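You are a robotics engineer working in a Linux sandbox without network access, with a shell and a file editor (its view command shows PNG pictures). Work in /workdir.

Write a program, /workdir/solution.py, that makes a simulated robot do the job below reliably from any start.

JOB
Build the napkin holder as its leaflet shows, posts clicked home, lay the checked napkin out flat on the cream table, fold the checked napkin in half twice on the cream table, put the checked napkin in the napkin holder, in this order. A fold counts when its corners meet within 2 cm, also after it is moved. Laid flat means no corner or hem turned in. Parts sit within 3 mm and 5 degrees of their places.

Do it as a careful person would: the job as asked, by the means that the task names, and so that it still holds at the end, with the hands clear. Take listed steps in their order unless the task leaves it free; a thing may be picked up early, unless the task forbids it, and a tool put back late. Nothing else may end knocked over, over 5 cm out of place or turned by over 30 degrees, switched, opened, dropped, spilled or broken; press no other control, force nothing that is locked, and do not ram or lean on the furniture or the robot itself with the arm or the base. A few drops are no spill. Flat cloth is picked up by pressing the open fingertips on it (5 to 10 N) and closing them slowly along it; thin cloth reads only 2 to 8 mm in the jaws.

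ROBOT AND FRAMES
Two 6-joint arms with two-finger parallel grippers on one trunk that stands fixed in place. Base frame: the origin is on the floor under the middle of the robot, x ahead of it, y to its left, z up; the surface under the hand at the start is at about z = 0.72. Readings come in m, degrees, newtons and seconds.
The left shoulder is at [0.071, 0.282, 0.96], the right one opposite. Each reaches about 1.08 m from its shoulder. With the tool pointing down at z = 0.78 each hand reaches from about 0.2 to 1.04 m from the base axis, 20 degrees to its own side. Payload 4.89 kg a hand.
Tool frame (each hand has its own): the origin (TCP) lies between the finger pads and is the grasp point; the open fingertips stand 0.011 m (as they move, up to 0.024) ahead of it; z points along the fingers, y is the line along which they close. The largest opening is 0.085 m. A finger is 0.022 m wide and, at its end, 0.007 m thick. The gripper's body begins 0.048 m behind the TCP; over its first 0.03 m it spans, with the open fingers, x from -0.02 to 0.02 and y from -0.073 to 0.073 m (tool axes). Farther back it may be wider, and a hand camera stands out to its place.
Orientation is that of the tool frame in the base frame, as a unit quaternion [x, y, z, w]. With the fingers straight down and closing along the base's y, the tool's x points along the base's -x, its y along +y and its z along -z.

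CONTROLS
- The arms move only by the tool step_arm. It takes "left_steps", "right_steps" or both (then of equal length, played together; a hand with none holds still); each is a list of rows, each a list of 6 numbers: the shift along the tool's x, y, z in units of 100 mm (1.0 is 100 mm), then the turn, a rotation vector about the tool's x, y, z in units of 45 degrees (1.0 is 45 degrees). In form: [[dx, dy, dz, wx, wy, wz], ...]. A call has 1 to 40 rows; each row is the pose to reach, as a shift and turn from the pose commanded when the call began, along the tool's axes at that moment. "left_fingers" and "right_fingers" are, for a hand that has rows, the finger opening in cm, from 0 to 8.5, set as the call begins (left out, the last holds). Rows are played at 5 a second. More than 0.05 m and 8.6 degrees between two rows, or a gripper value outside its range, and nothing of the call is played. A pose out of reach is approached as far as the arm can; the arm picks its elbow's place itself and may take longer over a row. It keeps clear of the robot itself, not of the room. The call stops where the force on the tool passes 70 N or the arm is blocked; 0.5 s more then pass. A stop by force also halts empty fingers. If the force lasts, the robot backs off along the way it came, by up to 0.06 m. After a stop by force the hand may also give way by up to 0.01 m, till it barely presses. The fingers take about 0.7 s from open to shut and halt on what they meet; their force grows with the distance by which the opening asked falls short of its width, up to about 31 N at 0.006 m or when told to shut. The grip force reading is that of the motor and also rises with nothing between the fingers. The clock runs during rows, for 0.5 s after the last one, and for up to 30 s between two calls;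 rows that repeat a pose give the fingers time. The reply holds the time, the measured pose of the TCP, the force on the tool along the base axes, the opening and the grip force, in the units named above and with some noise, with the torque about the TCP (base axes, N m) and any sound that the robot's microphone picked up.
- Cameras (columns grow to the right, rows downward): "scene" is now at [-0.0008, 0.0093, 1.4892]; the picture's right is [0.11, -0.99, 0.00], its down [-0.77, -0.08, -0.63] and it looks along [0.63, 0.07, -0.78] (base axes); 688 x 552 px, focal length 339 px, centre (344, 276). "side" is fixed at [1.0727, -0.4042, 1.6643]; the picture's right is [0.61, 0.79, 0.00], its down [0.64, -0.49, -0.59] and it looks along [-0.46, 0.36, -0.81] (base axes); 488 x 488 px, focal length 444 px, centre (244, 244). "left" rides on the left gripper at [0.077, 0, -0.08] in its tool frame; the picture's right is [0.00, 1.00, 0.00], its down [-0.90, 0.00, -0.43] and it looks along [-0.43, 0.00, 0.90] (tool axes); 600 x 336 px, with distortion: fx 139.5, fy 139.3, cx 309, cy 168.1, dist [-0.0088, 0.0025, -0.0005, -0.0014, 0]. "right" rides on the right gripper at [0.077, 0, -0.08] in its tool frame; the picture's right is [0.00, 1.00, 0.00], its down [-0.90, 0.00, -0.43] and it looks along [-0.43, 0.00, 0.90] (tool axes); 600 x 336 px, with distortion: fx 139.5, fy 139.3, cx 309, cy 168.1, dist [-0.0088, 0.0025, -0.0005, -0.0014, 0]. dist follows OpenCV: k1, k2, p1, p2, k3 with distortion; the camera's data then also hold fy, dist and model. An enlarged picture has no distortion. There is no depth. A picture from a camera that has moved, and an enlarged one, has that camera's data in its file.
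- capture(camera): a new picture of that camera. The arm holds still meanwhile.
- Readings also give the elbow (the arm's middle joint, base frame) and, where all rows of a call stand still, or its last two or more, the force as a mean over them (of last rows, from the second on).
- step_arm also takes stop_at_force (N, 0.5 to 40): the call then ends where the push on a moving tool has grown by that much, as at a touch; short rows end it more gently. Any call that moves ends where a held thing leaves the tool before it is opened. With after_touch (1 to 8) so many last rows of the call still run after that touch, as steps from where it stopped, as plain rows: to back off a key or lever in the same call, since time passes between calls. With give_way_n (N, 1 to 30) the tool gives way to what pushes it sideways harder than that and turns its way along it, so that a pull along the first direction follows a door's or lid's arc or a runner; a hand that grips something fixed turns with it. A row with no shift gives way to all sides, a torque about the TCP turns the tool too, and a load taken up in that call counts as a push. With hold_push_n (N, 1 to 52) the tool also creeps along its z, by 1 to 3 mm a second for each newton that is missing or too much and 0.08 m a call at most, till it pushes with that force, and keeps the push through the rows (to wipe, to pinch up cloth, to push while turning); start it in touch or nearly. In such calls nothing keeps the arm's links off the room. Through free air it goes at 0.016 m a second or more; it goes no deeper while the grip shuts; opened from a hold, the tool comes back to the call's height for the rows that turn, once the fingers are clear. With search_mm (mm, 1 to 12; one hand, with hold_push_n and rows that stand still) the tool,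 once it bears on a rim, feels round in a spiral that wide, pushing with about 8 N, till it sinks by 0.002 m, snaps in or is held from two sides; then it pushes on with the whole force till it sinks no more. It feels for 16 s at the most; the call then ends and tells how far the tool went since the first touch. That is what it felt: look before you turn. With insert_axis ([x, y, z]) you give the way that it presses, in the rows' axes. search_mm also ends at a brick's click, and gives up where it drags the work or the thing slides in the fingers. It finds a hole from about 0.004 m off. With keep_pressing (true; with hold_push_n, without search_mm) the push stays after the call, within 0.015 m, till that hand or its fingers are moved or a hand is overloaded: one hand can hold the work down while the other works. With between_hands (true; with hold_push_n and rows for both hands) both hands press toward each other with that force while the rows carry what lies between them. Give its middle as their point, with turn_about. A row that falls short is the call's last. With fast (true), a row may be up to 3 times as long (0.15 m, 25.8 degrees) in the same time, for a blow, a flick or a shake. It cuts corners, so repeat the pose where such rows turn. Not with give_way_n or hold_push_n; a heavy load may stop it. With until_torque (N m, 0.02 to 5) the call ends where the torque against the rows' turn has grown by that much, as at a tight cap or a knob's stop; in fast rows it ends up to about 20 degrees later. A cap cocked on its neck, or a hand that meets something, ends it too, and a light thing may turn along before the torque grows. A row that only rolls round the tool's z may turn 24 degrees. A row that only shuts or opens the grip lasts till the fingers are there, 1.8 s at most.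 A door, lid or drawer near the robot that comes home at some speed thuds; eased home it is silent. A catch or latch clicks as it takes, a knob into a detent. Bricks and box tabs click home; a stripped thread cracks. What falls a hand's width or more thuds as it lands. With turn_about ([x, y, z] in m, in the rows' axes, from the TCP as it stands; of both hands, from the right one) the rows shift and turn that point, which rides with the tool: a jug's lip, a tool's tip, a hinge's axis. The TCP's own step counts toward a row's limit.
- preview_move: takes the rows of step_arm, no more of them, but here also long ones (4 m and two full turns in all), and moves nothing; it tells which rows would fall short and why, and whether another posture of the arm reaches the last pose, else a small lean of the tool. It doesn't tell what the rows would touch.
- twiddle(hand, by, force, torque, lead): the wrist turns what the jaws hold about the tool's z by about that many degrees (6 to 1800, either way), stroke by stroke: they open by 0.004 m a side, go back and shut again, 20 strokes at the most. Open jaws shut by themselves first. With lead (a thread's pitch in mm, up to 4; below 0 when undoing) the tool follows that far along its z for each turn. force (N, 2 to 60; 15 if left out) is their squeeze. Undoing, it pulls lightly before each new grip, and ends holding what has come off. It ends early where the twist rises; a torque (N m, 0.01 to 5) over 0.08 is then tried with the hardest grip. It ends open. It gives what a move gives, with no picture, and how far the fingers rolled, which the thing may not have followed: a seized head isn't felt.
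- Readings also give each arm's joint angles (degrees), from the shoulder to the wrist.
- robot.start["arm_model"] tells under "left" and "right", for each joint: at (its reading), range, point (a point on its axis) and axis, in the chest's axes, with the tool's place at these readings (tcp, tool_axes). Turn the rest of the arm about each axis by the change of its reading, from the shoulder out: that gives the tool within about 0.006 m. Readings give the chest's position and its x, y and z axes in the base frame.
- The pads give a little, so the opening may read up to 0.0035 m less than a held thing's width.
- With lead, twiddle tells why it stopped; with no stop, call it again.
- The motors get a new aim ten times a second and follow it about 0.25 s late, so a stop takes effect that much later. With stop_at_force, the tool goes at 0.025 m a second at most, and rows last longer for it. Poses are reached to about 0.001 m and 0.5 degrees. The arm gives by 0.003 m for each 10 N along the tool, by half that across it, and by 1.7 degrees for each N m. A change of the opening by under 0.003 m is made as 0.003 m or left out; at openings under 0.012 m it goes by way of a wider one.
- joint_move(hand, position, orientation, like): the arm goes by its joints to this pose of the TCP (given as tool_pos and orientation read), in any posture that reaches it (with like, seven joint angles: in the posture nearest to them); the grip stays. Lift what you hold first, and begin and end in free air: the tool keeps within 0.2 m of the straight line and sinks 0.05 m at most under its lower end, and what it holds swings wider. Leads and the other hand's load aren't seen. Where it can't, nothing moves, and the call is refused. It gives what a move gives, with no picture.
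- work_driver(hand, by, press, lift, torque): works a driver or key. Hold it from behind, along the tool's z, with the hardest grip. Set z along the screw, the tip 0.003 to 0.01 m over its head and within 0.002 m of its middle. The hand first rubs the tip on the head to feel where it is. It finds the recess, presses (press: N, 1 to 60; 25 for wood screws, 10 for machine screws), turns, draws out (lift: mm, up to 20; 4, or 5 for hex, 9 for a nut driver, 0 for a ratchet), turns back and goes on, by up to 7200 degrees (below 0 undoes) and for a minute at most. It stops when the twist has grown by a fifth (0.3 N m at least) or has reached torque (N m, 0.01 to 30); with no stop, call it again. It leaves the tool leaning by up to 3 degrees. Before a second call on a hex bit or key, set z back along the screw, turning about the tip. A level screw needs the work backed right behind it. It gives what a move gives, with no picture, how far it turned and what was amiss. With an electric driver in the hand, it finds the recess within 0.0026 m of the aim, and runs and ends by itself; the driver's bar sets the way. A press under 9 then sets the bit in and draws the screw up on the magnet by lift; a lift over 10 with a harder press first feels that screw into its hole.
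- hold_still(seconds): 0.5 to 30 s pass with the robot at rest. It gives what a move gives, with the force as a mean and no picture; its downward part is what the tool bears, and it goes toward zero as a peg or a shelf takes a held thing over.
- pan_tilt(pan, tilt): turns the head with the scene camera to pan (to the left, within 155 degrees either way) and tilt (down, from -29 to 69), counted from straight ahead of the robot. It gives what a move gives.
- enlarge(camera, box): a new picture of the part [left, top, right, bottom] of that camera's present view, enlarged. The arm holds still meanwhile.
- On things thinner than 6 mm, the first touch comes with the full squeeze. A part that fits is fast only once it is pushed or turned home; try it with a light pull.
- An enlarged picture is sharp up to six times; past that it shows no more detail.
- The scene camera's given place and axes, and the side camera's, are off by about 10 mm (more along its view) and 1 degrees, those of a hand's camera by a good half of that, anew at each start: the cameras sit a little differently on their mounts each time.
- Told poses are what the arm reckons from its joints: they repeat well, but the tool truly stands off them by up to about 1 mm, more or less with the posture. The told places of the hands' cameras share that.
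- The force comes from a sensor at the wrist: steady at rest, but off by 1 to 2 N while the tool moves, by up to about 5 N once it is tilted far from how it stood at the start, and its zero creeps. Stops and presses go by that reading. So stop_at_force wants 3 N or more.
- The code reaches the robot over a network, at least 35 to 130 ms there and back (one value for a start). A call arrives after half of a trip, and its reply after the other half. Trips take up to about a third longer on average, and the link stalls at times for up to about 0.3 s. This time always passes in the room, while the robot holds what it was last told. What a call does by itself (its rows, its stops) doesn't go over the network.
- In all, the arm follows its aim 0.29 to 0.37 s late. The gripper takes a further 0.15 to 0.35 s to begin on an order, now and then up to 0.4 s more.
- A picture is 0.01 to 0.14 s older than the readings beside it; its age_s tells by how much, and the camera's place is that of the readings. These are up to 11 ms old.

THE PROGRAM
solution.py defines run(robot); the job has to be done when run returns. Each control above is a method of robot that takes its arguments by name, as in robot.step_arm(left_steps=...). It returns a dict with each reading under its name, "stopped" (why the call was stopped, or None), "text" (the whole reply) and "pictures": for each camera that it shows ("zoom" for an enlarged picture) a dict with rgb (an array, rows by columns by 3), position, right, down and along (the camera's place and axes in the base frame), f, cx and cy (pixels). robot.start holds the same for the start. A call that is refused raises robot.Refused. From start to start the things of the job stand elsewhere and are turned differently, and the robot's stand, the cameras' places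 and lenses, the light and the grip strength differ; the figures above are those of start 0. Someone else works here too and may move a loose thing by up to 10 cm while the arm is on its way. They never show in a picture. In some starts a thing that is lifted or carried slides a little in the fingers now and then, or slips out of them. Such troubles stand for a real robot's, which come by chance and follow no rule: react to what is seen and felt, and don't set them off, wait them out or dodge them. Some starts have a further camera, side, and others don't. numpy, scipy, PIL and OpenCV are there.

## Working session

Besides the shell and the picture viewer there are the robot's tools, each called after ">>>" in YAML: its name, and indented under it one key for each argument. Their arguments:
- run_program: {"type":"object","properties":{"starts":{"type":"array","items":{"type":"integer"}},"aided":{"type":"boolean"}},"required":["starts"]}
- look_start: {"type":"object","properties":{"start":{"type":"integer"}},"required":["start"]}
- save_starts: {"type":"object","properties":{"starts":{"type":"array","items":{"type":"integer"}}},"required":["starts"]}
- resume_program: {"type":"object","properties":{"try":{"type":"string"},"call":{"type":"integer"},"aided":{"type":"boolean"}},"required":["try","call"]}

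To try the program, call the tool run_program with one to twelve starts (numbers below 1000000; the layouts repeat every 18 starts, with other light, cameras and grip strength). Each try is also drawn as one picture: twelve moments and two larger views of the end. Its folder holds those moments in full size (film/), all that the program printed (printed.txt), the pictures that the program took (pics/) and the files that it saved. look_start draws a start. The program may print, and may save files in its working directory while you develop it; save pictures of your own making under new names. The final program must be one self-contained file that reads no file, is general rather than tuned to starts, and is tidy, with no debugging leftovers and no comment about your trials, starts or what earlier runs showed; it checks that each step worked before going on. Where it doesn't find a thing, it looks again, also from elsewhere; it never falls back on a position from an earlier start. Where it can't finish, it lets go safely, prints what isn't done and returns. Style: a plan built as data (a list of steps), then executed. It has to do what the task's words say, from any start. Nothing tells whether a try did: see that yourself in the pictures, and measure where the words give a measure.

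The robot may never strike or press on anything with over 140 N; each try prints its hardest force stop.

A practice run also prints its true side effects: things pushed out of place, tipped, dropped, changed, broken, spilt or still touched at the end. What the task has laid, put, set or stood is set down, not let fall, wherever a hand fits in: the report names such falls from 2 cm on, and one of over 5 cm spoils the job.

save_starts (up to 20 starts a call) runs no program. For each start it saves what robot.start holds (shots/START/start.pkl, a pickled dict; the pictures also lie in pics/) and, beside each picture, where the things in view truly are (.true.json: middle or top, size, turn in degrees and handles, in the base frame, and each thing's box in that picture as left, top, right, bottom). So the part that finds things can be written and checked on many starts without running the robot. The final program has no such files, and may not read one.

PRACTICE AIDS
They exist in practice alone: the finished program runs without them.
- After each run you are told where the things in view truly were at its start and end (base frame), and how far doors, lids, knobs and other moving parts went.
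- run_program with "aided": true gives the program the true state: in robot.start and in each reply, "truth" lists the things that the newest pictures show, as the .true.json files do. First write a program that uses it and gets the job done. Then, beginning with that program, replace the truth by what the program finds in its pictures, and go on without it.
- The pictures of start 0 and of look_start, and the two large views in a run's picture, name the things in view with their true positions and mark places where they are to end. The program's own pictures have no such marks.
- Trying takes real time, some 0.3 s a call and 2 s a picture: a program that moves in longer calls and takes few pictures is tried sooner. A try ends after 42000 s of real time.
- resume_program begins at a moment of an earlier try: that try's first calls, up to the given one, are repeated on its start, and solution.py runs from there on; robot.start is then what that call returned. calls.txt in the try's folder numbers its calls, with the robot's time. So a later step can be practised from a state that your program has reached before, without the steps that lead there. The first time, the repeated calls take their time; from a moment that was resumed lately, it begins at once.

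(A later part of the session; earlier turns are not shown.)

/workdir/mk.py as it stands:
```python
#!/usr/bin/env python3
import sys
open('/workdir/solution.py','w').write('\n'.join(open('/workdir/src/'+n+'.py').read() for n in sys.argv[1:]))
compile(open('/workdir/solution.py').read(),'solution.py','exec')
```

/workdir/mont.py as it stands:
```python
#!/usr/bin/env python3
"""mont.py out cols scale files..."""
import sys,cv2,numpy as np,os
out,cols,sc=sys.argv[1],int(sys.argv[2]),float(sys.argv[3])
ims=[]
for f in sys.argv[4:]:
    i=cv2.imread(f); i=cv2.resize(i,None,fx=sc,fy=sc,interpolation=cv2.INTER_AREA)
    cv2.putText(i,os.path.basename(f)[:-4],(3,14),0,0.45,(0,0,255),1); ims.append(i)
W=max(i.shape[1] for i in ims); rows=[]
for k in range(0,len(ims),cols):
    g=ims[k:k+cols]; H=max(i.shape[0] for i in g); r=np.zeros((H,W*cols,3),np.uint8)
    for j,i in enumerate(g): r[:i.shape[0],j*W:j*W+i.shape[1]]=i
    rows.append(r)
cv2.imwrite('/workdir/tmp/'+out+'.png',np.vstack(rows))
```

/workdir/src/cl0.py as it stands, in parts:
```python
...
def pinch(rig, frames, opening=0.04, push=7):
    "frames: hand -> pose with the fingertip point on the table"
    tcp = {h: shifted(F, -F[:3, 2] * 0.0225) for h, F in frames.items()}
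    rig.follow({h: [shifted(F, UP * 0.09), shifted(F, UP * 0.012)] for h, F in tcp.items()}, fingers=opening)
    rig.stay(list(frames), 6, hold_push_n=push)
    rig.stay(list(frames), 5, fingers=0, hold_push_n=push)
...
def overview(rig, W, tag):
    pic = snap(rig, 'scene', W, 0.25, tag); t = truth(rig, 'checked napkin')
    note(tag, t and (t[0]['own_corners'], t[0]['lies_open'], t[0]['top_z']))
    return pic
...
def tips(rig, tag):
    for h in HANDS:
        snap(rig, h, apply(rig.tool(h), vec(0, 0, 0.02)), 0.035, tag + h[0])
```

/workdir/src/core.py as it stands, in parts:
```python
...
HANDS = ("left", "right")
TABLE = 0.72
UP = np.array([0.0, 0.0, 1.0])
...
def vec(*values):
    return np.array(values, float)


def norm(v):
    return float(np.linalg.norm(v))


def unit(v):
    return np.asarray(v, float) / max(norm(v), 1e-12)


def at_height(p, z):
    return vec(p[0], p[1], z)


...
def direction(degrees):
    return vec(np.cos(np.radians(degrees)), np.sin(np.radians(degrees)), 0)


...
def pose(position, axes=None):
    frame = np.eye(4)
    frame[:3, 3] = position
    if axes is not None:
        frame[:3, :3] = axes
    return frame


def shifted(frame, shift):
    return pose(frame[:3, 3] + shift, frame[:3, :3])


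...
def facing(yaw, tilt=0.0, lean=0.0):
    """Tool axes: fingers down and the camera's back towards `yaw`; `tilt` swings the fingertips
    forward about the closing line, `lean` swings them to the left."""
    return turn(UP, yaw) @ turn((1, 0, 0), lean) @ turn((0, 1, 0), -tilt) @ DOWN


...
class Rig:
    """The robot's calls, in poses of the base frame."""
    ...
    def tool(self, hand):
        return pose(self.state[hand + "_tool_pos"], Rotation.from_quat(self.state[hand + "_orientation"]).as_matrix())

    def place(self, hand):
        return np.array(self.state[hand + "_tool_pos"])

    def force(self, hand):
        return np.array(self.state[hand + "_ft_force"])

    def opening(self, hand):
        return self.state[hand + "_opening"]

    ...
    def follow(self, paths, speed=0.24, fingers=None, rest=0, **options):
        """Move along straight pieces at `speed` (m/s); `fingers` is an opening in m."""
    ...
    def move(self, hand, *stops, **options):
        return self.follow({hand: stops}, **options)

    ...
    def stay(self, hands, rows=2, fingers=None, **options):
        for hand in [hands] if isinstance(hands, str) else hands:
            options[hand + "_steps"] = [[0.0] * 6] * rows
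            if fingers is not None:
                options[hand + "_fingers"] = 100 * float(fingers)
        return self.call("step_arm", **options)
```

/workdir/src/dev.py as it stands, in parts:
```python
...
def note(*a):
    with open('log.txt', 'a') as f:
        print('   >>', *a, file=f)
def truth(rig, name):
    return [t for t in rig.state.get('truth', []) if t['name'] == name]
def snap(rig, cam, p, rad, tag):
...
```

```bash
cd /workdir/runs/010_start4; cut -c1-250 log.txt | grep -E ">>|#4 " ; ../../mont.py a 4 0.7 s*.png
```

```text
   >> len 0.3340733452402332 26.871852954327924
#4 t=62.7 real=20 step_arm {'hold_push_n': 7, 'left_steps': 5, 'left_fingers': 0.0, 'right_steps': 5, 'right_fingers': 0.0} | l [0.5259, 0.2494, 0.7452] F[1.2, -2.7, 2.1] o=0.0022 g=30.7 | r [0.658, -0.0156, 0.7454] F[-2.4, 1.0, 7.1] o=0.0022 g=41.4 
   >> half 0.14775123518942235
   >> taut ([[0.708, -0.098, 0.801], [0.741, -0.111, 1.075], [0.736, 0.193, 1.085], [0.722, 0.207, 0.809]], 0.14, 1.104)
   >> top ([[0.67, -0.095, 0.721], [0.407, -0.109, 0.723], [0.406, 0.21, 0.731], [0.655, 0.218, 0.724]], 0.83, 0.746)
   >> free ([[0.67, -0.095, 0.721], [0.407, -0.109, 0.723], [0.406, 0.21, 0.731], [0.655, 0.218, 0.724]], 0.83, 0.746)
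```

View /workdir/tmp/a.png

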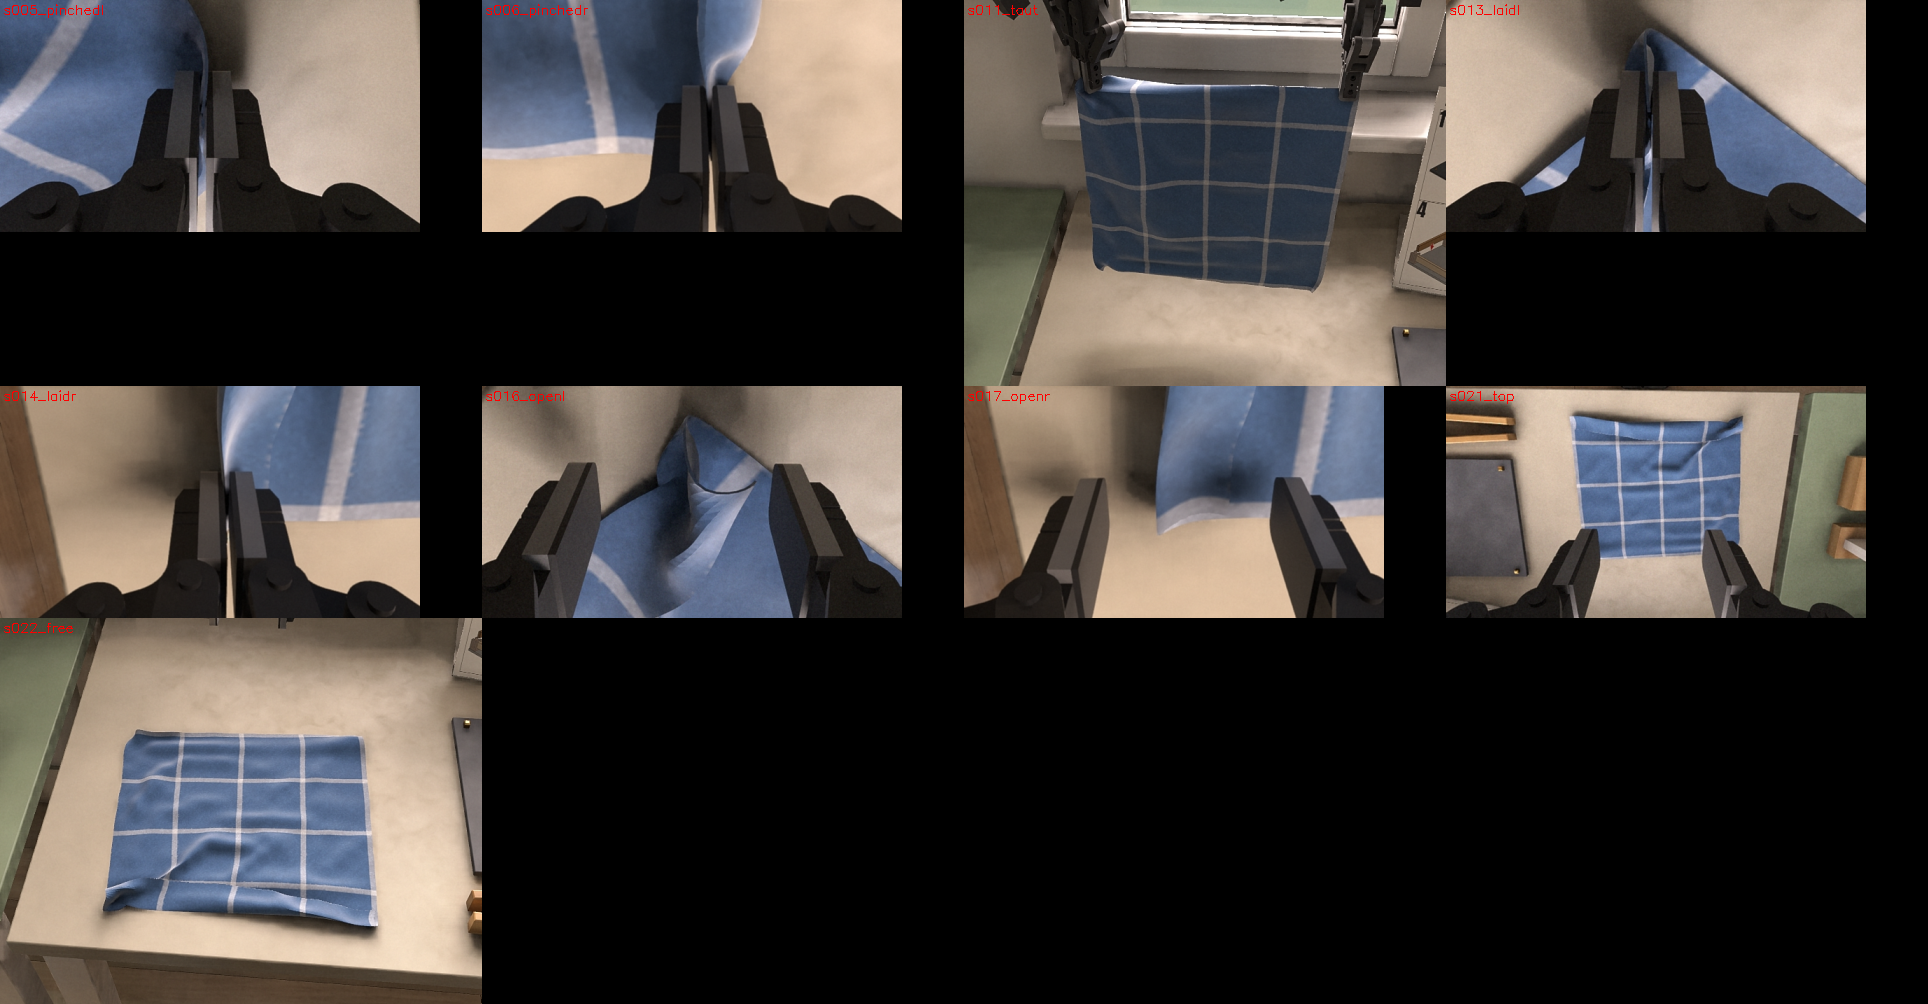

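```bash
cd /workdir
cat >> src/cl0.py <<'EOF'
def taut(rig, extra=0.03, force=3):
    e = unit(rig.place('left') - rig.place('right'))
    rig.follow({'left': [shifted(rig.tool('left'), e * extra)], 'right': [shifted(rig.tool('right'), -e * extra)]}, stop_at_force=force)
    note('span', norm(rig.place('left') - rig.place('right')), rig.force('left'), rig.force('right'))
def shift2(rig, *shifts, **k):
    return rig.follow({h: [shifted(rig.tool(h), s) for s in shifts] for h in HANDS}, **k)
def clear(rig):
    rig.follow({h: [shifted(rig.tool(h), UP * 0.1), shifted(rig.tool(h), vec(0, 0.1 if h == 'left' else -0.25, 0.3))] for h in HANDS})
def top(rig, W, tag):
    rig.move('left', pose(vec(W[0] + 0.07, W[1], 1.12), facing(0, -25)))
    pic = snap(rig, 'left', at_height(W, TABLE), 0.22, tag); t = truth(rig, 'checked napkin')
    note(tag, t and (t[0]['own_corners'], t[0]['lies_open'], t[0]['top_z']))
EOF
cat > src/e4.py <<'EOF'
def run(robot):
    rig = Rig(robot)
    near = 0.345; W = vec(near + 0.22, 0.055, TABLE)
    L, Rr = vec(0.665, 0.225, TABLE), vec(0.67, -0.095, TABLE)
    rig.move('left', pose(vec(0.6, 0.25, 1.0), facing(0)))
    fr = {'left': pose(L + vec(-0.014, -0.032, 0), facing(0)), 'right': pose(Rr + vec(-0.014, 0.032, 0), facing(0))}
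    pinch(rig, fr, opening=0.045)
    tips(rig, 'pinched')
    if min(rig.opening(h) for h in HANDS) < 0.0005: return
    shift2(rig, vec(-0.05, 0, 0.12), vec(-0.2, 0, 0.36), vec(-0.27, 0, 0.36))
    taut(rig)
    overview(rig, vec(0.39, W[1], 0.95), 'taut')
    shift2(rig, vec(0, 0, -0.05), vec(0.06, 0, -0.12), vec(0.28, 0, -0.33), vec(0.33, 0, -0.352), speed=0.15)
    tips(rig, 'laid')
    rig.stay(HANDS, 4, hold_push_n=3)
    rig.stay(HANDS, 4, fingers=0.055, hold_push_n=3)
    tips(rig, 'open')
    clear(rig)
    top(rig, W, 'top')
    overview(rig, W, 'free')
EOF
./mk.py core dev cl0 e4
```

```text
(no output)
```

>>> resume_program:
  try: "010_start4"
  call: 61
  aided: true

```text
start 4: the program ran to its end; ended at 93 s after 6 calls; force stops 0; side effects: nh napkin is still touched; picture: runs/011_start4/film.png
truly, at the start (base frame, m): oak slat middle [0.427, -0.317, 0.736], turned -87.0 degrees; oak slat middle [0.388, -0.315, 0.736], turned -93.0 degrees; oak slat middle [0.605, -0.526, 0.736], turned 5.0 degrees; oak slat middle [0.613, -0.565, 0.736], turned 0.0 degrees; grooved post middle [0.5, -0.647, 0.735], turned 38.0 degrees; grooved post middle [0.418, -0.613, 0.735], turned -121.0 degrees; grooved post middle [0.614, -0.704, 0.735], turned 95.0 degrees; grooved post middle [0.608, -0.634, 0.735], turned 73.0 degrees; checked napkin middle [0.578, 0.047, 0.739], its own corners [[0.524, 0.048, 0.728], [0.571, -0.053, 0.723], [0.582, 0.127, 0.744], [0.543, 0.164, 0.721]], 19% lying open; cream table top [0.685, -0.67, 0.72], turned -90.0 degrees; napkin holder top [0.59, -0.355, 0.732], turned -90.0 degrees; napkin holder middle [0.59, -0.355, 0.73], turned -90.0 degrees
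truly, at the end (base frame, m): oak slat middle [0.427, -0.317, 0.736], turned -87.0 degrees; oak slat middle [0.388, -0.315, 0.736], turned -93.0 degrees; oak slat middle [0.605, -0.526, 0.736], turned 5.0 degrees; oak slat middle [0.613, -0.565, 0.736], turned 0.0 degrees; grooved post middle [0.5, -0.647, 0.735], turned 38.0 degrees; grooved post middle [0.418, -0.613, 0.735], turned -121.0 degrees; grooved post middle [0.614, -0.704, 0.735], turned 95.0 degrees; grooved post middle [0.608, -0.634, 0.735], turned 73.0 degrees; checked napkin middle [0.519, 0.065, 0.723], its own corners [[0.689, -0.081, 0.722], [0.415, -0.106, 0.723], [0.411, 0.211, 0.733], [0.645, 0.194, 0.72]], 80% lying open; cream table top [0.685, -0.67, 0.72], turned -90.0 degrees; napkin holder top [0.59, -0.355, 0.732], turned -90.0 degrees; shutter rail middle [0.625, 0.46, 0.816], turned -90.0 degrees; locking peg middle [0.528, 0.46, 0.751], turned -90.0 degrees; napkin holder middle [0.59, -0.355, 0.73], turned -90.0 degrees; rail block middle [0.625, 0.5, 0.733], turned -90.0 degrees; brass hinge middle [0.472, 0.46, 0.769], turned -90.0 degrees
truly, parts that move: left front window handle turns from 0 (shut) to 90 (open) degrees: 0 at the start, 0 to 0 on the way, 0 at the end
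```

```bash
cd /workdir/runs/011_start4; cut -c1-250 log.txt | grep -E ">>|#4 " ; ../../mont.py a 4 0.7 s*.png
```

```text
#4 t=92.7 real=96 step_arm {'hold_push_n': 7, 'left_steps': 5, 'left_fingers': 0.0, 'right_steps': 5, 'right_fingers': 0.0} | l [0.6529, 0.1926, 0.7457] F[1.4, 0.3, 6.1] o=0.0022 g=41.5 | r [0.6557, -0.0626, 0.7451] F[-0.3, -0.7, 8.4] o=0.0 g=32.8 
```

View /workdir/tmp/a.png

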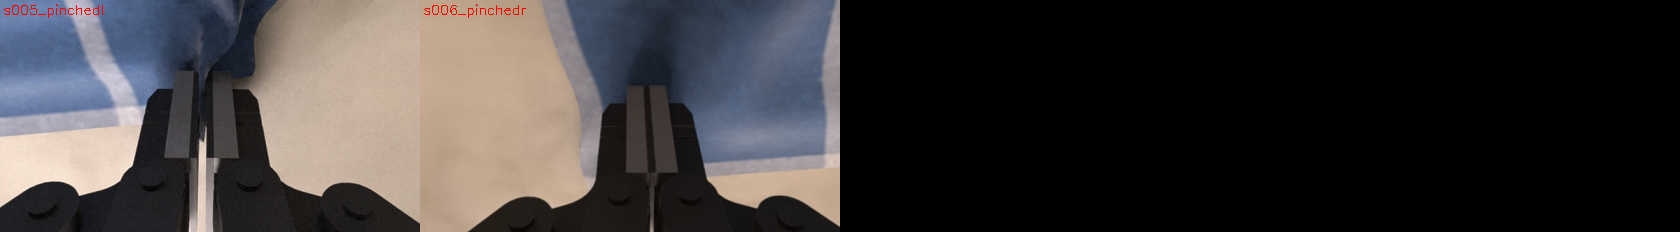

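```bash
cd /workdir; cat > src/e5.py <<'EOF'
def run(robot):
    rig = Rig(robot)
    rig.move('left', pose(vec(0.6, 0.25, 0.9), facing(0)))
    tests = [(0.045, 7, 0), (0.07, 7, 0), (0.045, 12, 0), (0.045, 3, 0), (0.06, 5, 90), (0.06, 10, 45), (0.08, 10, 90), (0.035, 7, 45)]
    for i, (o, push, yaw) in enumerate(tests):
        x = 0.645 - 0.04 * (i % 4) - (0.02 if i > 3 else 0)
        dy = 0.0 if i < 4 else 0.02
        fr = {'left': pose(vec(x, 0.175 - dy, TABLE), facing(-yaw)), 'right': pose(vec(x, -0.05 - dy, TABLE), facing(yaw))}
        ext = 0.024 - 0.013 * (o / 0.085) ** 3
        rig.follow({h: [shifted(F, UP * 0.06), shifted(F, UP * (ext + 0.006))] for h, F in fr.items()}, fingers=o)
        rig.stay(HANDS, 7, hold_push_n=push)
        a = [(rig.place(h)[2], rig.force(h)[2]) for h in HANDS]
        rig.stay(HANDS, 2, fingers=0, hold_push_n=push)
        print(o, push, yaw, np.array(a).ravel(), [(rig.opening(h), float(rig.place(h)[2]), float(rig.force(h)[2])) for h in HANDS])
        rig.stay(HANDS, 2, fingers=o, hold_push_n=3)
        shift2(rig, UP * 0.04)
        if i % 4 == 3: overview(rig, vec(0.55, 0.05, TABLE), 'after')
    clear(rig)
    top(rig, vec(0.55, 0.05, TABLE), 'top')
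EOF
./mk.py core dev cl0 e5
```

```text
(no output)
```

>>> resume_program:
  try: "010_start4"
  call: 61
  aided: true

```text
start 4: the program ran to its end; ended at 188 s after 47 calls; force stops 0; side effects: none; picture: runs/012_start4/film.png
truly, at the start (base frame, m): oak slat middle [0.427, -0.317, 0.736], turned -87.0 degrees; oak slat middle [0.388, -0.315, 0.736], turned -93.0 degrees; oak slat middle [0.605, -0.526, 0.736], turned 5.0 degrees; oak slat middle [0.613, -0.565, 0.736], turned 0.0 degrees; grooved post middle [0.5, -0.647, 0.735], turned 38.0 degrees; grooved post middle [0.418, -0.613, 0.735], turned -121.0 degrees; grooved post middle [0.614, -0.704, 0.735], turned 95.0 degrees; grooved post middle [0.608, -0.634, 0.735], turned 73.0 degrees; checked napkin middle [0.578, 0.047, 0.739], its own corners [[0.524, 0.048, 0.728], [0.571, -0.053, 0.723], [0.582, 0.127, 0.744], [0.543, 0.164, 0.721]], 19% lying open; cream table top [0.685, -0.67, 0.72], turned -90.0 degrees; napkin holder top [0.59, -0.355, 0.732], turned -90.0 degrees; napkin holder middle [0.59, -0.355, 0.73], turned -90.0 degrees
truly, at the end (base frame, m): oak slat middle [0.427, -0.317, 0.736], turned -87.0 degrees; oak slat middle [0.388, -0.315, 0.736], turned -93.0 degrees; oak slat middle [0.605, -0.526, 0.736], turned 5.0 degrees; oak slat middle [0.613, -0.565, 0.736], turned 0.0 degrees; grooved post middle [0.5, -0.647, 0.735], turned 38.0 degrees; grooved post middle [0.418, -0.613, 0.735], turned -121.0 degrees; grooved post middle [0.614, -0.704, 0.735], turned 95.0 degrees; grooved post middle [0.608, -0.634, 0.735], turned 73.0 degrees; checked napkin middle [0.557, 0.053, 0.727], its own corners [[0.661, -0.102, 0.721], [0.483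, -0.109, 0.725], [0.483, 0.196, 0.724], [0.664, 0.206, 0.721]], 60% lying open; cream table top [0.685, -0.67, 0.72], turned -90.0 degrees; napkin holder top [0.59, -0.355, 0.732], turned -90.0 degrees; napkin holder middle [0.59, -0.355, 0.73], turned -90.0 degrees
0.045 7 0 [0.7431 5.5    0.7429 6.1   ] [(0.0032, 0.7456, 8.4), (0.0, 0.7455, 6.7)]
0.07 7 0 [0.7373 7.4    0.7368 6.6   ] [(0.0014, 0.7456, 7.0), (0.0036, 0.7453, 7.9)]
0.045 12 0 [ 0.7427 11.8     0.7429 11.9   ] [(0.0029, 0.7452, 11.0), (0.0022, 0.7472, 12.0)]
0.045 3 0 [0.7429 3.4    0.7433 1.1   ] [(0.0047, 0.7467, 2.2), (0.0022, 0.7454, 3.8)]
0.06 5 90 [0.7402 4.5    0.7398 4.2   ] [(0.0022, 0.7454, 4.8), (0.0025, 0.7455, 3.9)]
0.06 10 45 [ 0.7398 10.4     0.7398 10.3   ] [(0.0036, 0.7456, 10.7), (0.0068, 0.7455, 9.2)]
0.08 10 90 [ 0.7338 10.4     0.7336 10.    ] [(0.0014, 0.7452, 8.3), (0.0029, 0.7456, 10.5)]
0.035 7 45 [0.7446 7.1    0.7445 5.2   ] [(0.0022, 0.7455, 9.0), (0.0, 0.7453, 7.0)]
```

```bash
cd /workdir/runs/012_start4; cut -c1-100 log.txt | sed -n 2,8p ; ../../mont.py a 3 0.8 s*.png
```

```text
#2 t=87.5 real=4 step_arm {'left_steps': 12, 'left_fingers': 4.5, 'right_steps': 12, 'right_fingers'
#3 t=89.6 real=9 step_arm {'hold_push_n': 7, 'left_steps': 7, 'right_steps': 7} | l [0.6467, 0.175, 
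#4 t=95.5 real=33 step_arm {'hold_push_n': 7, 'left_steps': 2, 'left_fingers': 0.0, 'right_steps': 2
#5 t=97.2 real=38 step_arm {'hold_push_n': 3, 'left_steps': 2, 'left_fingers': 4.5, 'right_steps': 2
#6 t=98.1 real=40 step_arm {'left_steps': 1, 'right_steps': 1} | l [0.6461, 0.1751, 0.7822] F[0.0, 0
#7 t=99.9 real=43 step_arm {'left_steps': 2, 'left_fingers': 7.000000000000001, 'right_steps': 2, 'r
#8 t=102.0 real=50 step_arm {'hold_push_n': 7, 'left_steps': 7, 'right_steps': 7} | l [0.6057, 0.174
```

View /workdir/tmp/a.png

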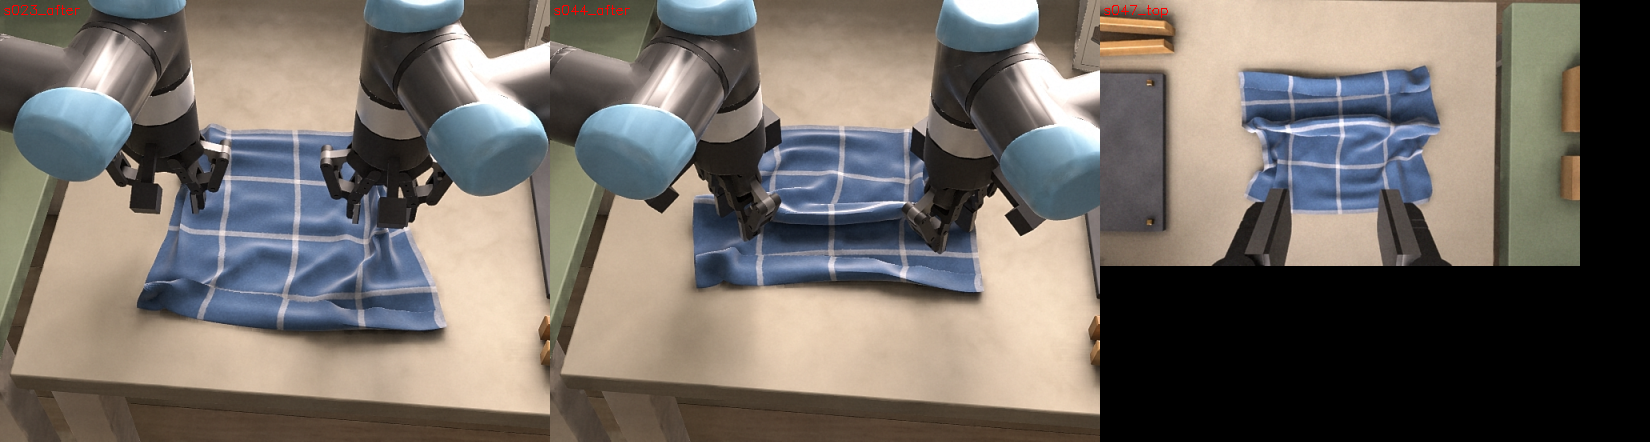

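```bash
cd /workdir; grep -E "fingers': 0.0" runs/012_start4/log.txt -B1 | cut -c1-28 | tr '\n' ' '
cat >> src/cl0.py <<'EOF'
def tip_reach(o):
    return float(np.interp(o, [0, .02, .035, .045, .06, .07, .08, .085], [.024, .0242, .0235, .022, .019, .016, .0128, .011]))
def pinch(rig, frames, opening=0.06, push=6, rows=4):
    tcp = {h: shifted(F, -F[:3, 2] * tip_reach(opening)) for h, F in frames.items()}
    rig.follow({h: [shifted(F, UP * 0.09), shifted(F, UP * 0.007)] for h, F in tcp.items()}, fingers=opening)
    rig.stay(list(frames), 5, hold_push_n=push)
    rig.stay(list(frames), rows, fingers=0, hold_push_n=push)
    note('pinch', [rig.opening(h) for h in frames])
    return min(rig.opening(h) for h in frames) > 0.0005
def stroke(rig, starts, ends, push=3, yaws=None):
    "shut fingertips stroke the cloth"
    F = {h: pose(at_height(starts[h], TABLE + 0.024), facing(yaws[h] if yaws else 0)) for h in starts}
    rig.follow({h: [shifted(F[h], UP * 0.05), shifted(F[h], UP * 0.006)] for h in F}, fingers=0)
    rig.stay(list(F), 4, hold_push_n=push)
    rig.follow({h: [shifted(rig.tool(h), at_height(ends[h] - starts[h], 0))] for h in F}, speed=0.05, hold_push_n=push)
    note('stroke', [rig.force(h) for h in F])
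    rig.follow({h: [shifted(rig.tool(h), UP * 0.05)] for h in F})
EOF
cat > src/e4.py <<'EOF'
def run(robot):
    rig = Rig(robot)
    near = 0.345; W = vec(near + 0.22, 0.055, TABLE)
    L, Rr = vec(0.665, 0.225, TABLE), vec(0.67, -0.095, TABLE)
    rig.move('left', pose(vec(0.6, 0.25, 1.0), facing(0)))
    fr = {'left': pose(L + vec(-0.014, -0.037, 0), facing(0)), 'right': pose(Rr + vec(-0.014, 0.037, 0), facing(0))}
    if not pinch(rig, fr): return
    tips(rig, 'pinched')
    shift2(rig, vec(-0.05, 0, 0.12), vec(-0.2, 0, 0.36), vec(-0.27, 0, 0.36))
    taut(rig)
    overview(rig, vec(0.39, W[1], 0.95), 'taut')
    shift2(rig, vec(0, 0, -0.05), vec(0.06, 0, -0.12), vec(0.28, 0, -0.33), vec(0.33, 0, -0.352), speed=0.15)
    rig.stay(HANDS, 3, fingers=0.05)
    tips(rig, 'open')
    P = {h: rig.place(h) for h in HANDS}
    clear(rig)
    top(rig, W, 'top')
    s = {'left': 1, 'right': -1}
    stroke(rig, {h: P[h] + vec(-0.005, -0.035 * s[h], 0) for h in HANDS}, {h: P[h] + vec(-0.005, 0.06 * s[h], 0) for h in HANDS})
    clear(rig)
    top(rig, W, 'top')
    overview(rig, W, 'free')
EOF
./mk.py core dev cl0 e4
```

```text
#3 t=89.6 real=9 step_arm {' #4 t=95.5 real=33 step_arm { -- #8 t=102.0 real=50 step_arm  #9 t=107.9 real=80 step_arm  -- #13 t=114.1 real=97 step_arm #14 t=120.0 real=123 step_ar -- #18 t=125.9 real=138 step_ar #19 t=131.8 real=168 step_ar -- #25 t=140.1 real=186 step_ar #26 t=144.0 real=203 step_ar -- #30 t=151.1 real=219 step_ar #31 t=157.0 real=242 step_ar -- #35 t=164.4 real=259 step_ar #36 t=170.4 real=285 step_ar -- #40 t=177.7 real=302 step_ar #41 t=180.4 real=311 step_ar 
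```

>>> resume_program:
  try: "010_start4"
  call: 61
  aided: true

```text
start 4: the program ran to its end; ended at 126 s after 25 calls; force stops 0; side effects: none; picture: runs/013_start4/film.png
truly, at the start (base frame, m): oak slat middle [0.427, -0.317, 0.736], turned -87.0 degrees; oak slat middle [0.388, -0.315, 0.736], turned -93.0 degrees; oak slat middle [0.605, -0.526, 0.736], turned 5.0 degrees; oak slat middle [0.613, -0.565, 0.736], turned 0.0 degrees; grooved post middle [0.5, -0.647, 0.735], turned 38.0 degrees; grooved post middle [0.418, -0.613, 0.735], turned -121.0 degrees; grooved post middle [0.614, -0.704, 0.735], turned 95.0 degrees; grooved post middle [0.608, -0.634, 0.735], turned 73.0 degrees; checked napkin middle [0.578, 0.047, 0.739], its own corners [[0.524, 0.048, 0.728], [0.571, -0.053, 0.723], [0.582, 0.127, 0.744], [0.543, 0.164, 0.721]], 19% lying open; cream table top [0.685, -0.67, 0.72], turned -90.0 degrees; napkin holder top [0.59, -0.355, 0.732], turned -90.0 degrees; napkin holder middle [0.59, -0.355, 0.73], turned -90.0 degrees
truly, at the end (base frame, m): oak slat middle [0.427, -0.317, 0.736], turned -87.0 degrees; oak slat middle [0.388, -0.315, 0.736], turned -93.0 degrees; oak slat middle [0.605, -0.526, 0.736], turned 5.0 degrees; oak slat middle [0.613, -0.565, 0.736], turned 0.0 degrees; grooved post middle [0.5, -0.647, 0.735], turned 38.0 degrees; grooved post middle [0.418, -0.613, 0.735], turned -121.0 degrees; grooved post middle [0.614, -0.704, 0.735], turned 95.0 degrees; grooved post middle [0.608, -0.634, 0.735], turned 73.0 degrees; checked napkin middle [0.585, 0.083, 0.721], its own corners [[0.775, -0.028, 0.721], [0.463, -0.114, 0.722], [0.403, 0.197, 0.74], [0.692, 0.255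, 0.721]], 95% lying open; cream table top [0.685, -0.67, 0.72], turned -90.0 degrees; napkin holder top [0.59, -0.355, 0.732], turned -90.0 degrees; napkin holder leaflet middle [0.869, -0.462, 0.853], turned -100.0 degrees; napkin holder middle [0.59, -0.355, 0.73], turned -90.0 degrees; left front window handle middle [1.079, -0.258, 1.277], turned to 0.0 degrees (shut 0.0, open 90.0)
truly, parts that move: left front window handle turns from 0 (shut) to 90 (open) degrees: 0 at the start, 0 to 0 on the way, 0 at the end
```

```bash
cd /workdir/runs/013_start4; cut -c1-250 log.txt | grep -E ">>" ; ../../mont.py a 4 0.7 s*.png
```

```text
   >> pinch [0.0036, 0.0043]
   >> span 0.23882956265923191 [-0.3 -2.5 -0.1] [-1.1  2.4  0. ]
   >> taut ([[0.403, -0.041, 1.044], [0.372, -0.105, 0.792], [0.336, 0.21, 0.785], [0.373, 0.185, 1.067]], 0.16, 1.089)
   >> top ([[0.754, -0.082, 0.721], [0.428, -0.126, 0.722], [0.406, 0.193, 0.74], [0.7, 0.193, 0.721]], 0.94, 0.74)
   >> stroke [array([-0.4, -1.6,  2.4]), array([-0.7,  0.5,  0.4])]
   >> top ([[0.775, -0.028, 0.721], [0.463, -0.114, 0.722], [0.403, 0.197, 0.74], [0.692, 0.255, 0.721]], 0.95, 0.74)
   >> free ([[0.775, -0.028, 0.721], [0.463, -0.114, 0.722], [0.403, 0.197, 0.74], [0.692, 0.255, 0.721]], 0.95, 0.74)
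```

View /workdir/tmp/a.png

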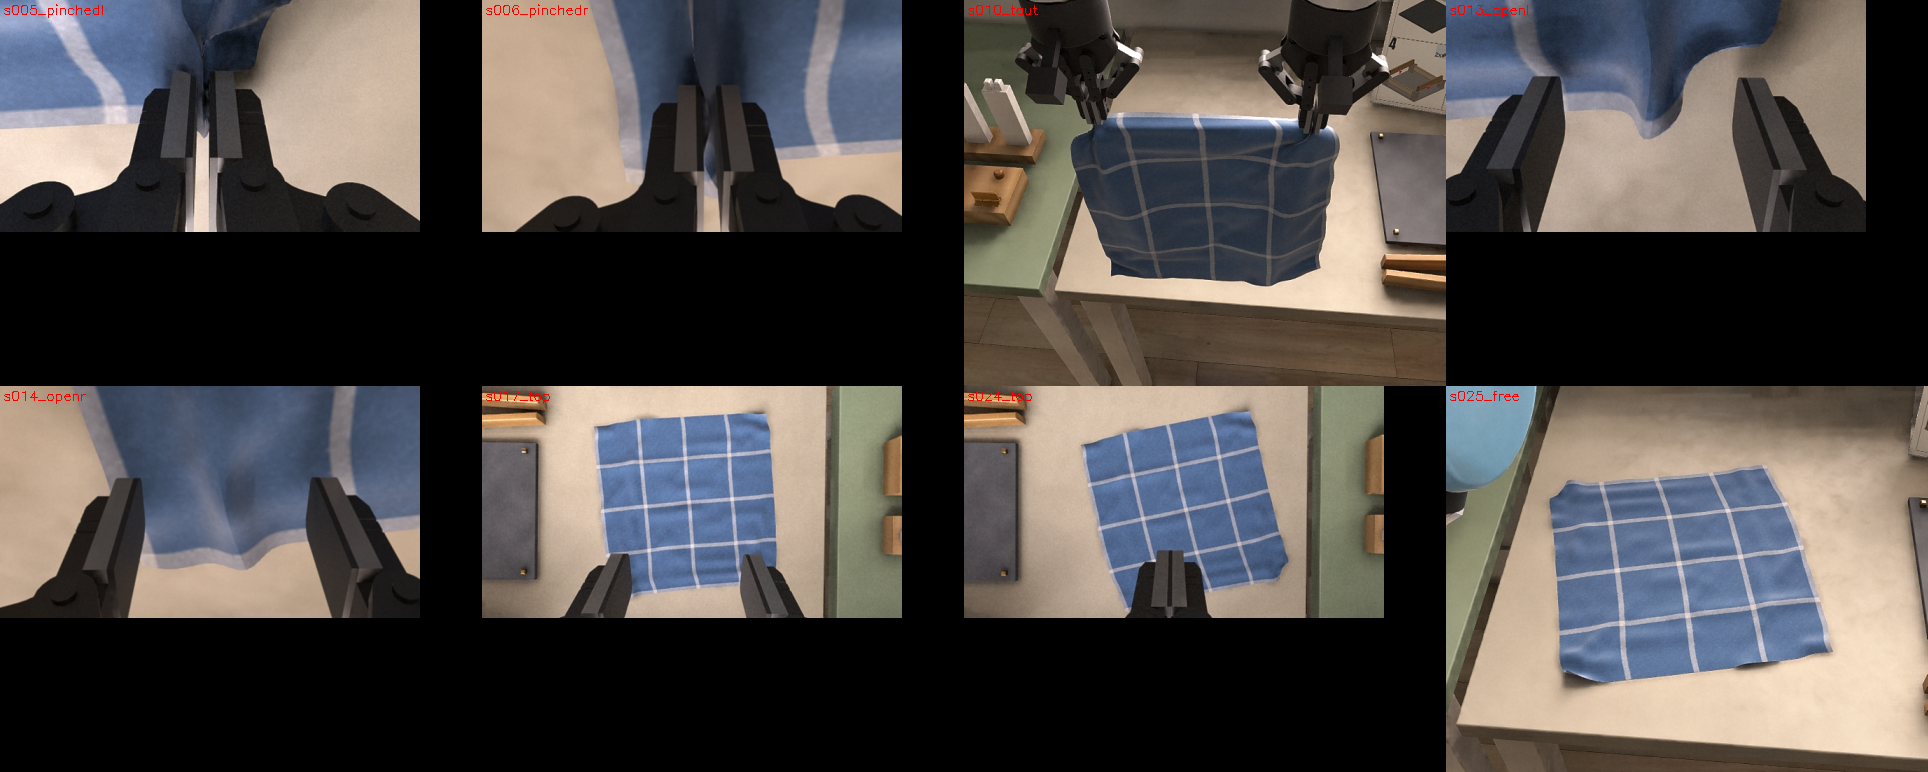

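```bash
cd /workdir
tail -1 runs/013_start4/calls.txt; grep -E "fingers': 0.0" runs/013_start4/log.txt -B1 | cut -c1-28 | tr '\n' ' '
cat >> src/cl0.py <<'EOF'
def close_up(rig, hand, p, tag, yaw=0):
    F = pose(vec(0, 0, 0), facing(yaw, 0)); F[:3, 3] = at_height(p, TABLE + 0.10) + direction(yaw) * 0.035
    rig.move(hand, F, fingers=0.085 if rig.opening(hand) > 0.01 else None)
    snap(rig, hand, at_height(p, TABLE), 0.05, tag); t = truth(rig, 'checked napkin')
    note(tag, t and (t[0]['own_corners'], t[0]['lies_open'], t[0]['top_z']))
def pin(rig, hand, p, yaw=0, push=8):
    F = pose(at_height(p, TABLE + 0.024), facing(yaw))
    rig.move(hand, shifted(F, UP * 0.06), shifted(F, UP * 0.006), fingers=0)
    rig.stay(hand, 5, hold_push_n=push, keep_pressing=True)
EOF
cat > src/e4.py <<'EOF'
def run(robot):
    rig = Rig(robot)
    W = vec(0.585, 0.075, TABLE)
    C = np.array([[0.775, -0.028, TABLE], [0.463, -0.114, TABLE], [0.395, 0.2, TABLE], [0.70, 0.265, TABLE]])
    close_up(rig, 'left', C[3], 'c3'); close_up(rig, 'left', C[2], 'c2')
    u = unit(W - C[3])
    stroke(rig, {'left': C[3] + u * 0.02}, {'left': C[3] + u * 0.07}, push=4, yaws={'left': -30})
    close_up(rig, 'left', C[3] + u * 0.03, 'c3')
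    pin(rig, 'right', vec(0.56, -0.03, 0))
    stroke(rig, {'left': C[3] + u * 0.10}, {'left': C[3] - u * 0.03}, push=2, yaws={'left': -30})
    close_up(rig, 'left', C[3], 'c3')
    u = unit(W - C[2])
    stroke(rig, {'left': C[2] + u * 0.06}, {'left': C[2] - u * 0.03}, push=2, yaws={'left': 55})
    close_up(rig, 'left', C[2], 'c2')
    clear(rig)
    top(rig, W, 'top')
    overview(rig, W, 'free')
EOF
./mk.py core dev cl0 e4
```

```text
86 126.1 s enlarge
#3 t=89.3 real=9 step_arm {' #4 t=95.6 real=35 step_arm { --    >> top ([[0.754, -0.082,  #18 t=115.5 real=84 step_arm 
```

>>> resume_program:
  try: "013_start4"
  call: 86
  aided: true

```text
start 4: the program ran to its end; ended at 168 s after 29 calls; force stops 0; side effects: none; picture: runs/014_start4/film.png
truly, at the start (base frame, m): oak slat middle [0.427, -0.317, 0.736], turned -87.0 degrees; oak slat middle [0.388, -0.315, 0.736], turned -93.0 degrees; oak slat middle [0.605, -0.526, 0.736], turned 5.0 degrees; oak slat middle [0.613, -0.565, 0.736], turned 0.0 degrees; grooved post middle [0.5, -0.647, 0.735], turned 38.0 degrees; grooved post middle [0.418, -0.613, 0.735], turned -121.0 degrees; grooved post middle [0.614, -0.704, 0.735], turned 95.0 degrees; grooved post middle [0.608, -0.634, 0.735], turned 73.0 degrees; checked napkin middle [0.578, 0.047, 0.739], its own corners [[0.524, 0.048, 0.728], [0.571, -0.053, 0.723], [0.582, 0.127, 0.744], [0.543, 0.164, 0.721]], 19% lying open; cream table top [0.685, -0.67, 0.72], turned -90.0 degrees; napkin holder top [0.59, -0.355, 0.732], turned -90.0 degrees; napkin holder middle [0.59, -0.355, 0.73], turned -90.0 degrees
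truly, at the end (base frame, m): oak slat middle [0.427, -0.317, 0.736], turned -87.0 degrees; oak slat middle [0.388, -0.315, 0.736], turned -93.0 degrees; oak slat middle [0.605, -0.526, 0.736], turned 5.0 degrees; oak slat middle [0.613, -0.565, 0.736], turned 0.0 degrees; grooved post middle [0.5, -0.647, 0.735], turned 38.0 degrees; grooved post middle [0.418, -0.613, 0.735], turned -121.0 degrees; grooved post middle [0.614, -0.704, 0.735], turned 95.0 degrees; grooved post middle [0.608, -0.634, 0.735], turned 73.0 degrees; checked napkin middle [0.624, 0.127, 0.728], its own corners [[0.787, 0.051, 0.721], [0.482, -0.05, 0.721], [0.509, 0.268, 0.738], [0.702, 0.245, 0.722]], 67% lying open; cream table top [0.685, -0.67, 0.72], turned -90.0 degrees; napkin holder top [0.59, -0.355, 0.732], turned -90.0 degrees; napkin holder middle [0.59, -0.355, 0.73], turned -90.0 degrees; napkin holder leaflet middle [0.869, -0.462, 0.853], turned -100.0 degrees
truly, parts that move: left front window handle turns from 0 (shut) to 90 (open) degrees: 0 at the start, 0 to 0 on the way, 0 at the end
```

```bash
cd /workdir/runs/014_start4; cut -c1-250 log.txt | grep -E ">>" ; ../../mont.py a 4 0.7 s*.png
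```

```text
   >> c3 ([[0.775, -0.028, 0.721], [0.463, -0.114, 0.722], [0.403, 0.197, 0.74], [0.692, 0.255, 0.721]], 0.95, 0.74)
   >> c2 ([[0.775, -0.028, 0.721], [0.463, -0.114, 0.722], [0.403, 0.197, 0.74], [0.692, 0.255, 0.721]], 0.95, 0.74)
   >> stroke [array([0.4, 0.9, 2.8])]
   >> c3 ([[0.775, -0.027, 0.721], [0.463, -0.114, 0.722], [0.403, 0.197, 0.74], [0.669, 0.227, 0.72]], 0.91, 0.747)
   >> stroke [array([-3.3, -6.8,  0.5])]
   >> c3 ([[0.787, 0.064, 0.721], [0.486, -0.034, 0.721], [0.511, 0.262, 0.74], [0.765, 0.285, 0.738]], 0.68, 0.797)
   >> stroke [array([ 1. , -1.1,  2.8])]
   >> c2 ([[0.787, 0.051, 0.721], [0.484, -0.049, 0.721], [0.509, 0.268, 0.738], [0.702, 0.245, 0.722]], 0.66, 0.77)
   >> top ([[0.787, 0.051, 0.721], [0.482, -0.05, 0.721], [0.509, 0.268, 0.738], [0.702, 0.245, 0.722]], 0.67, 0.77)
   >> free ([[0.787, 0.051, 0.721], [0.482, -0.05, 0.721], [0.509, 0.268, 0.738], [0.702, 0.245, 0.722]], 0.67, 0.77)
```

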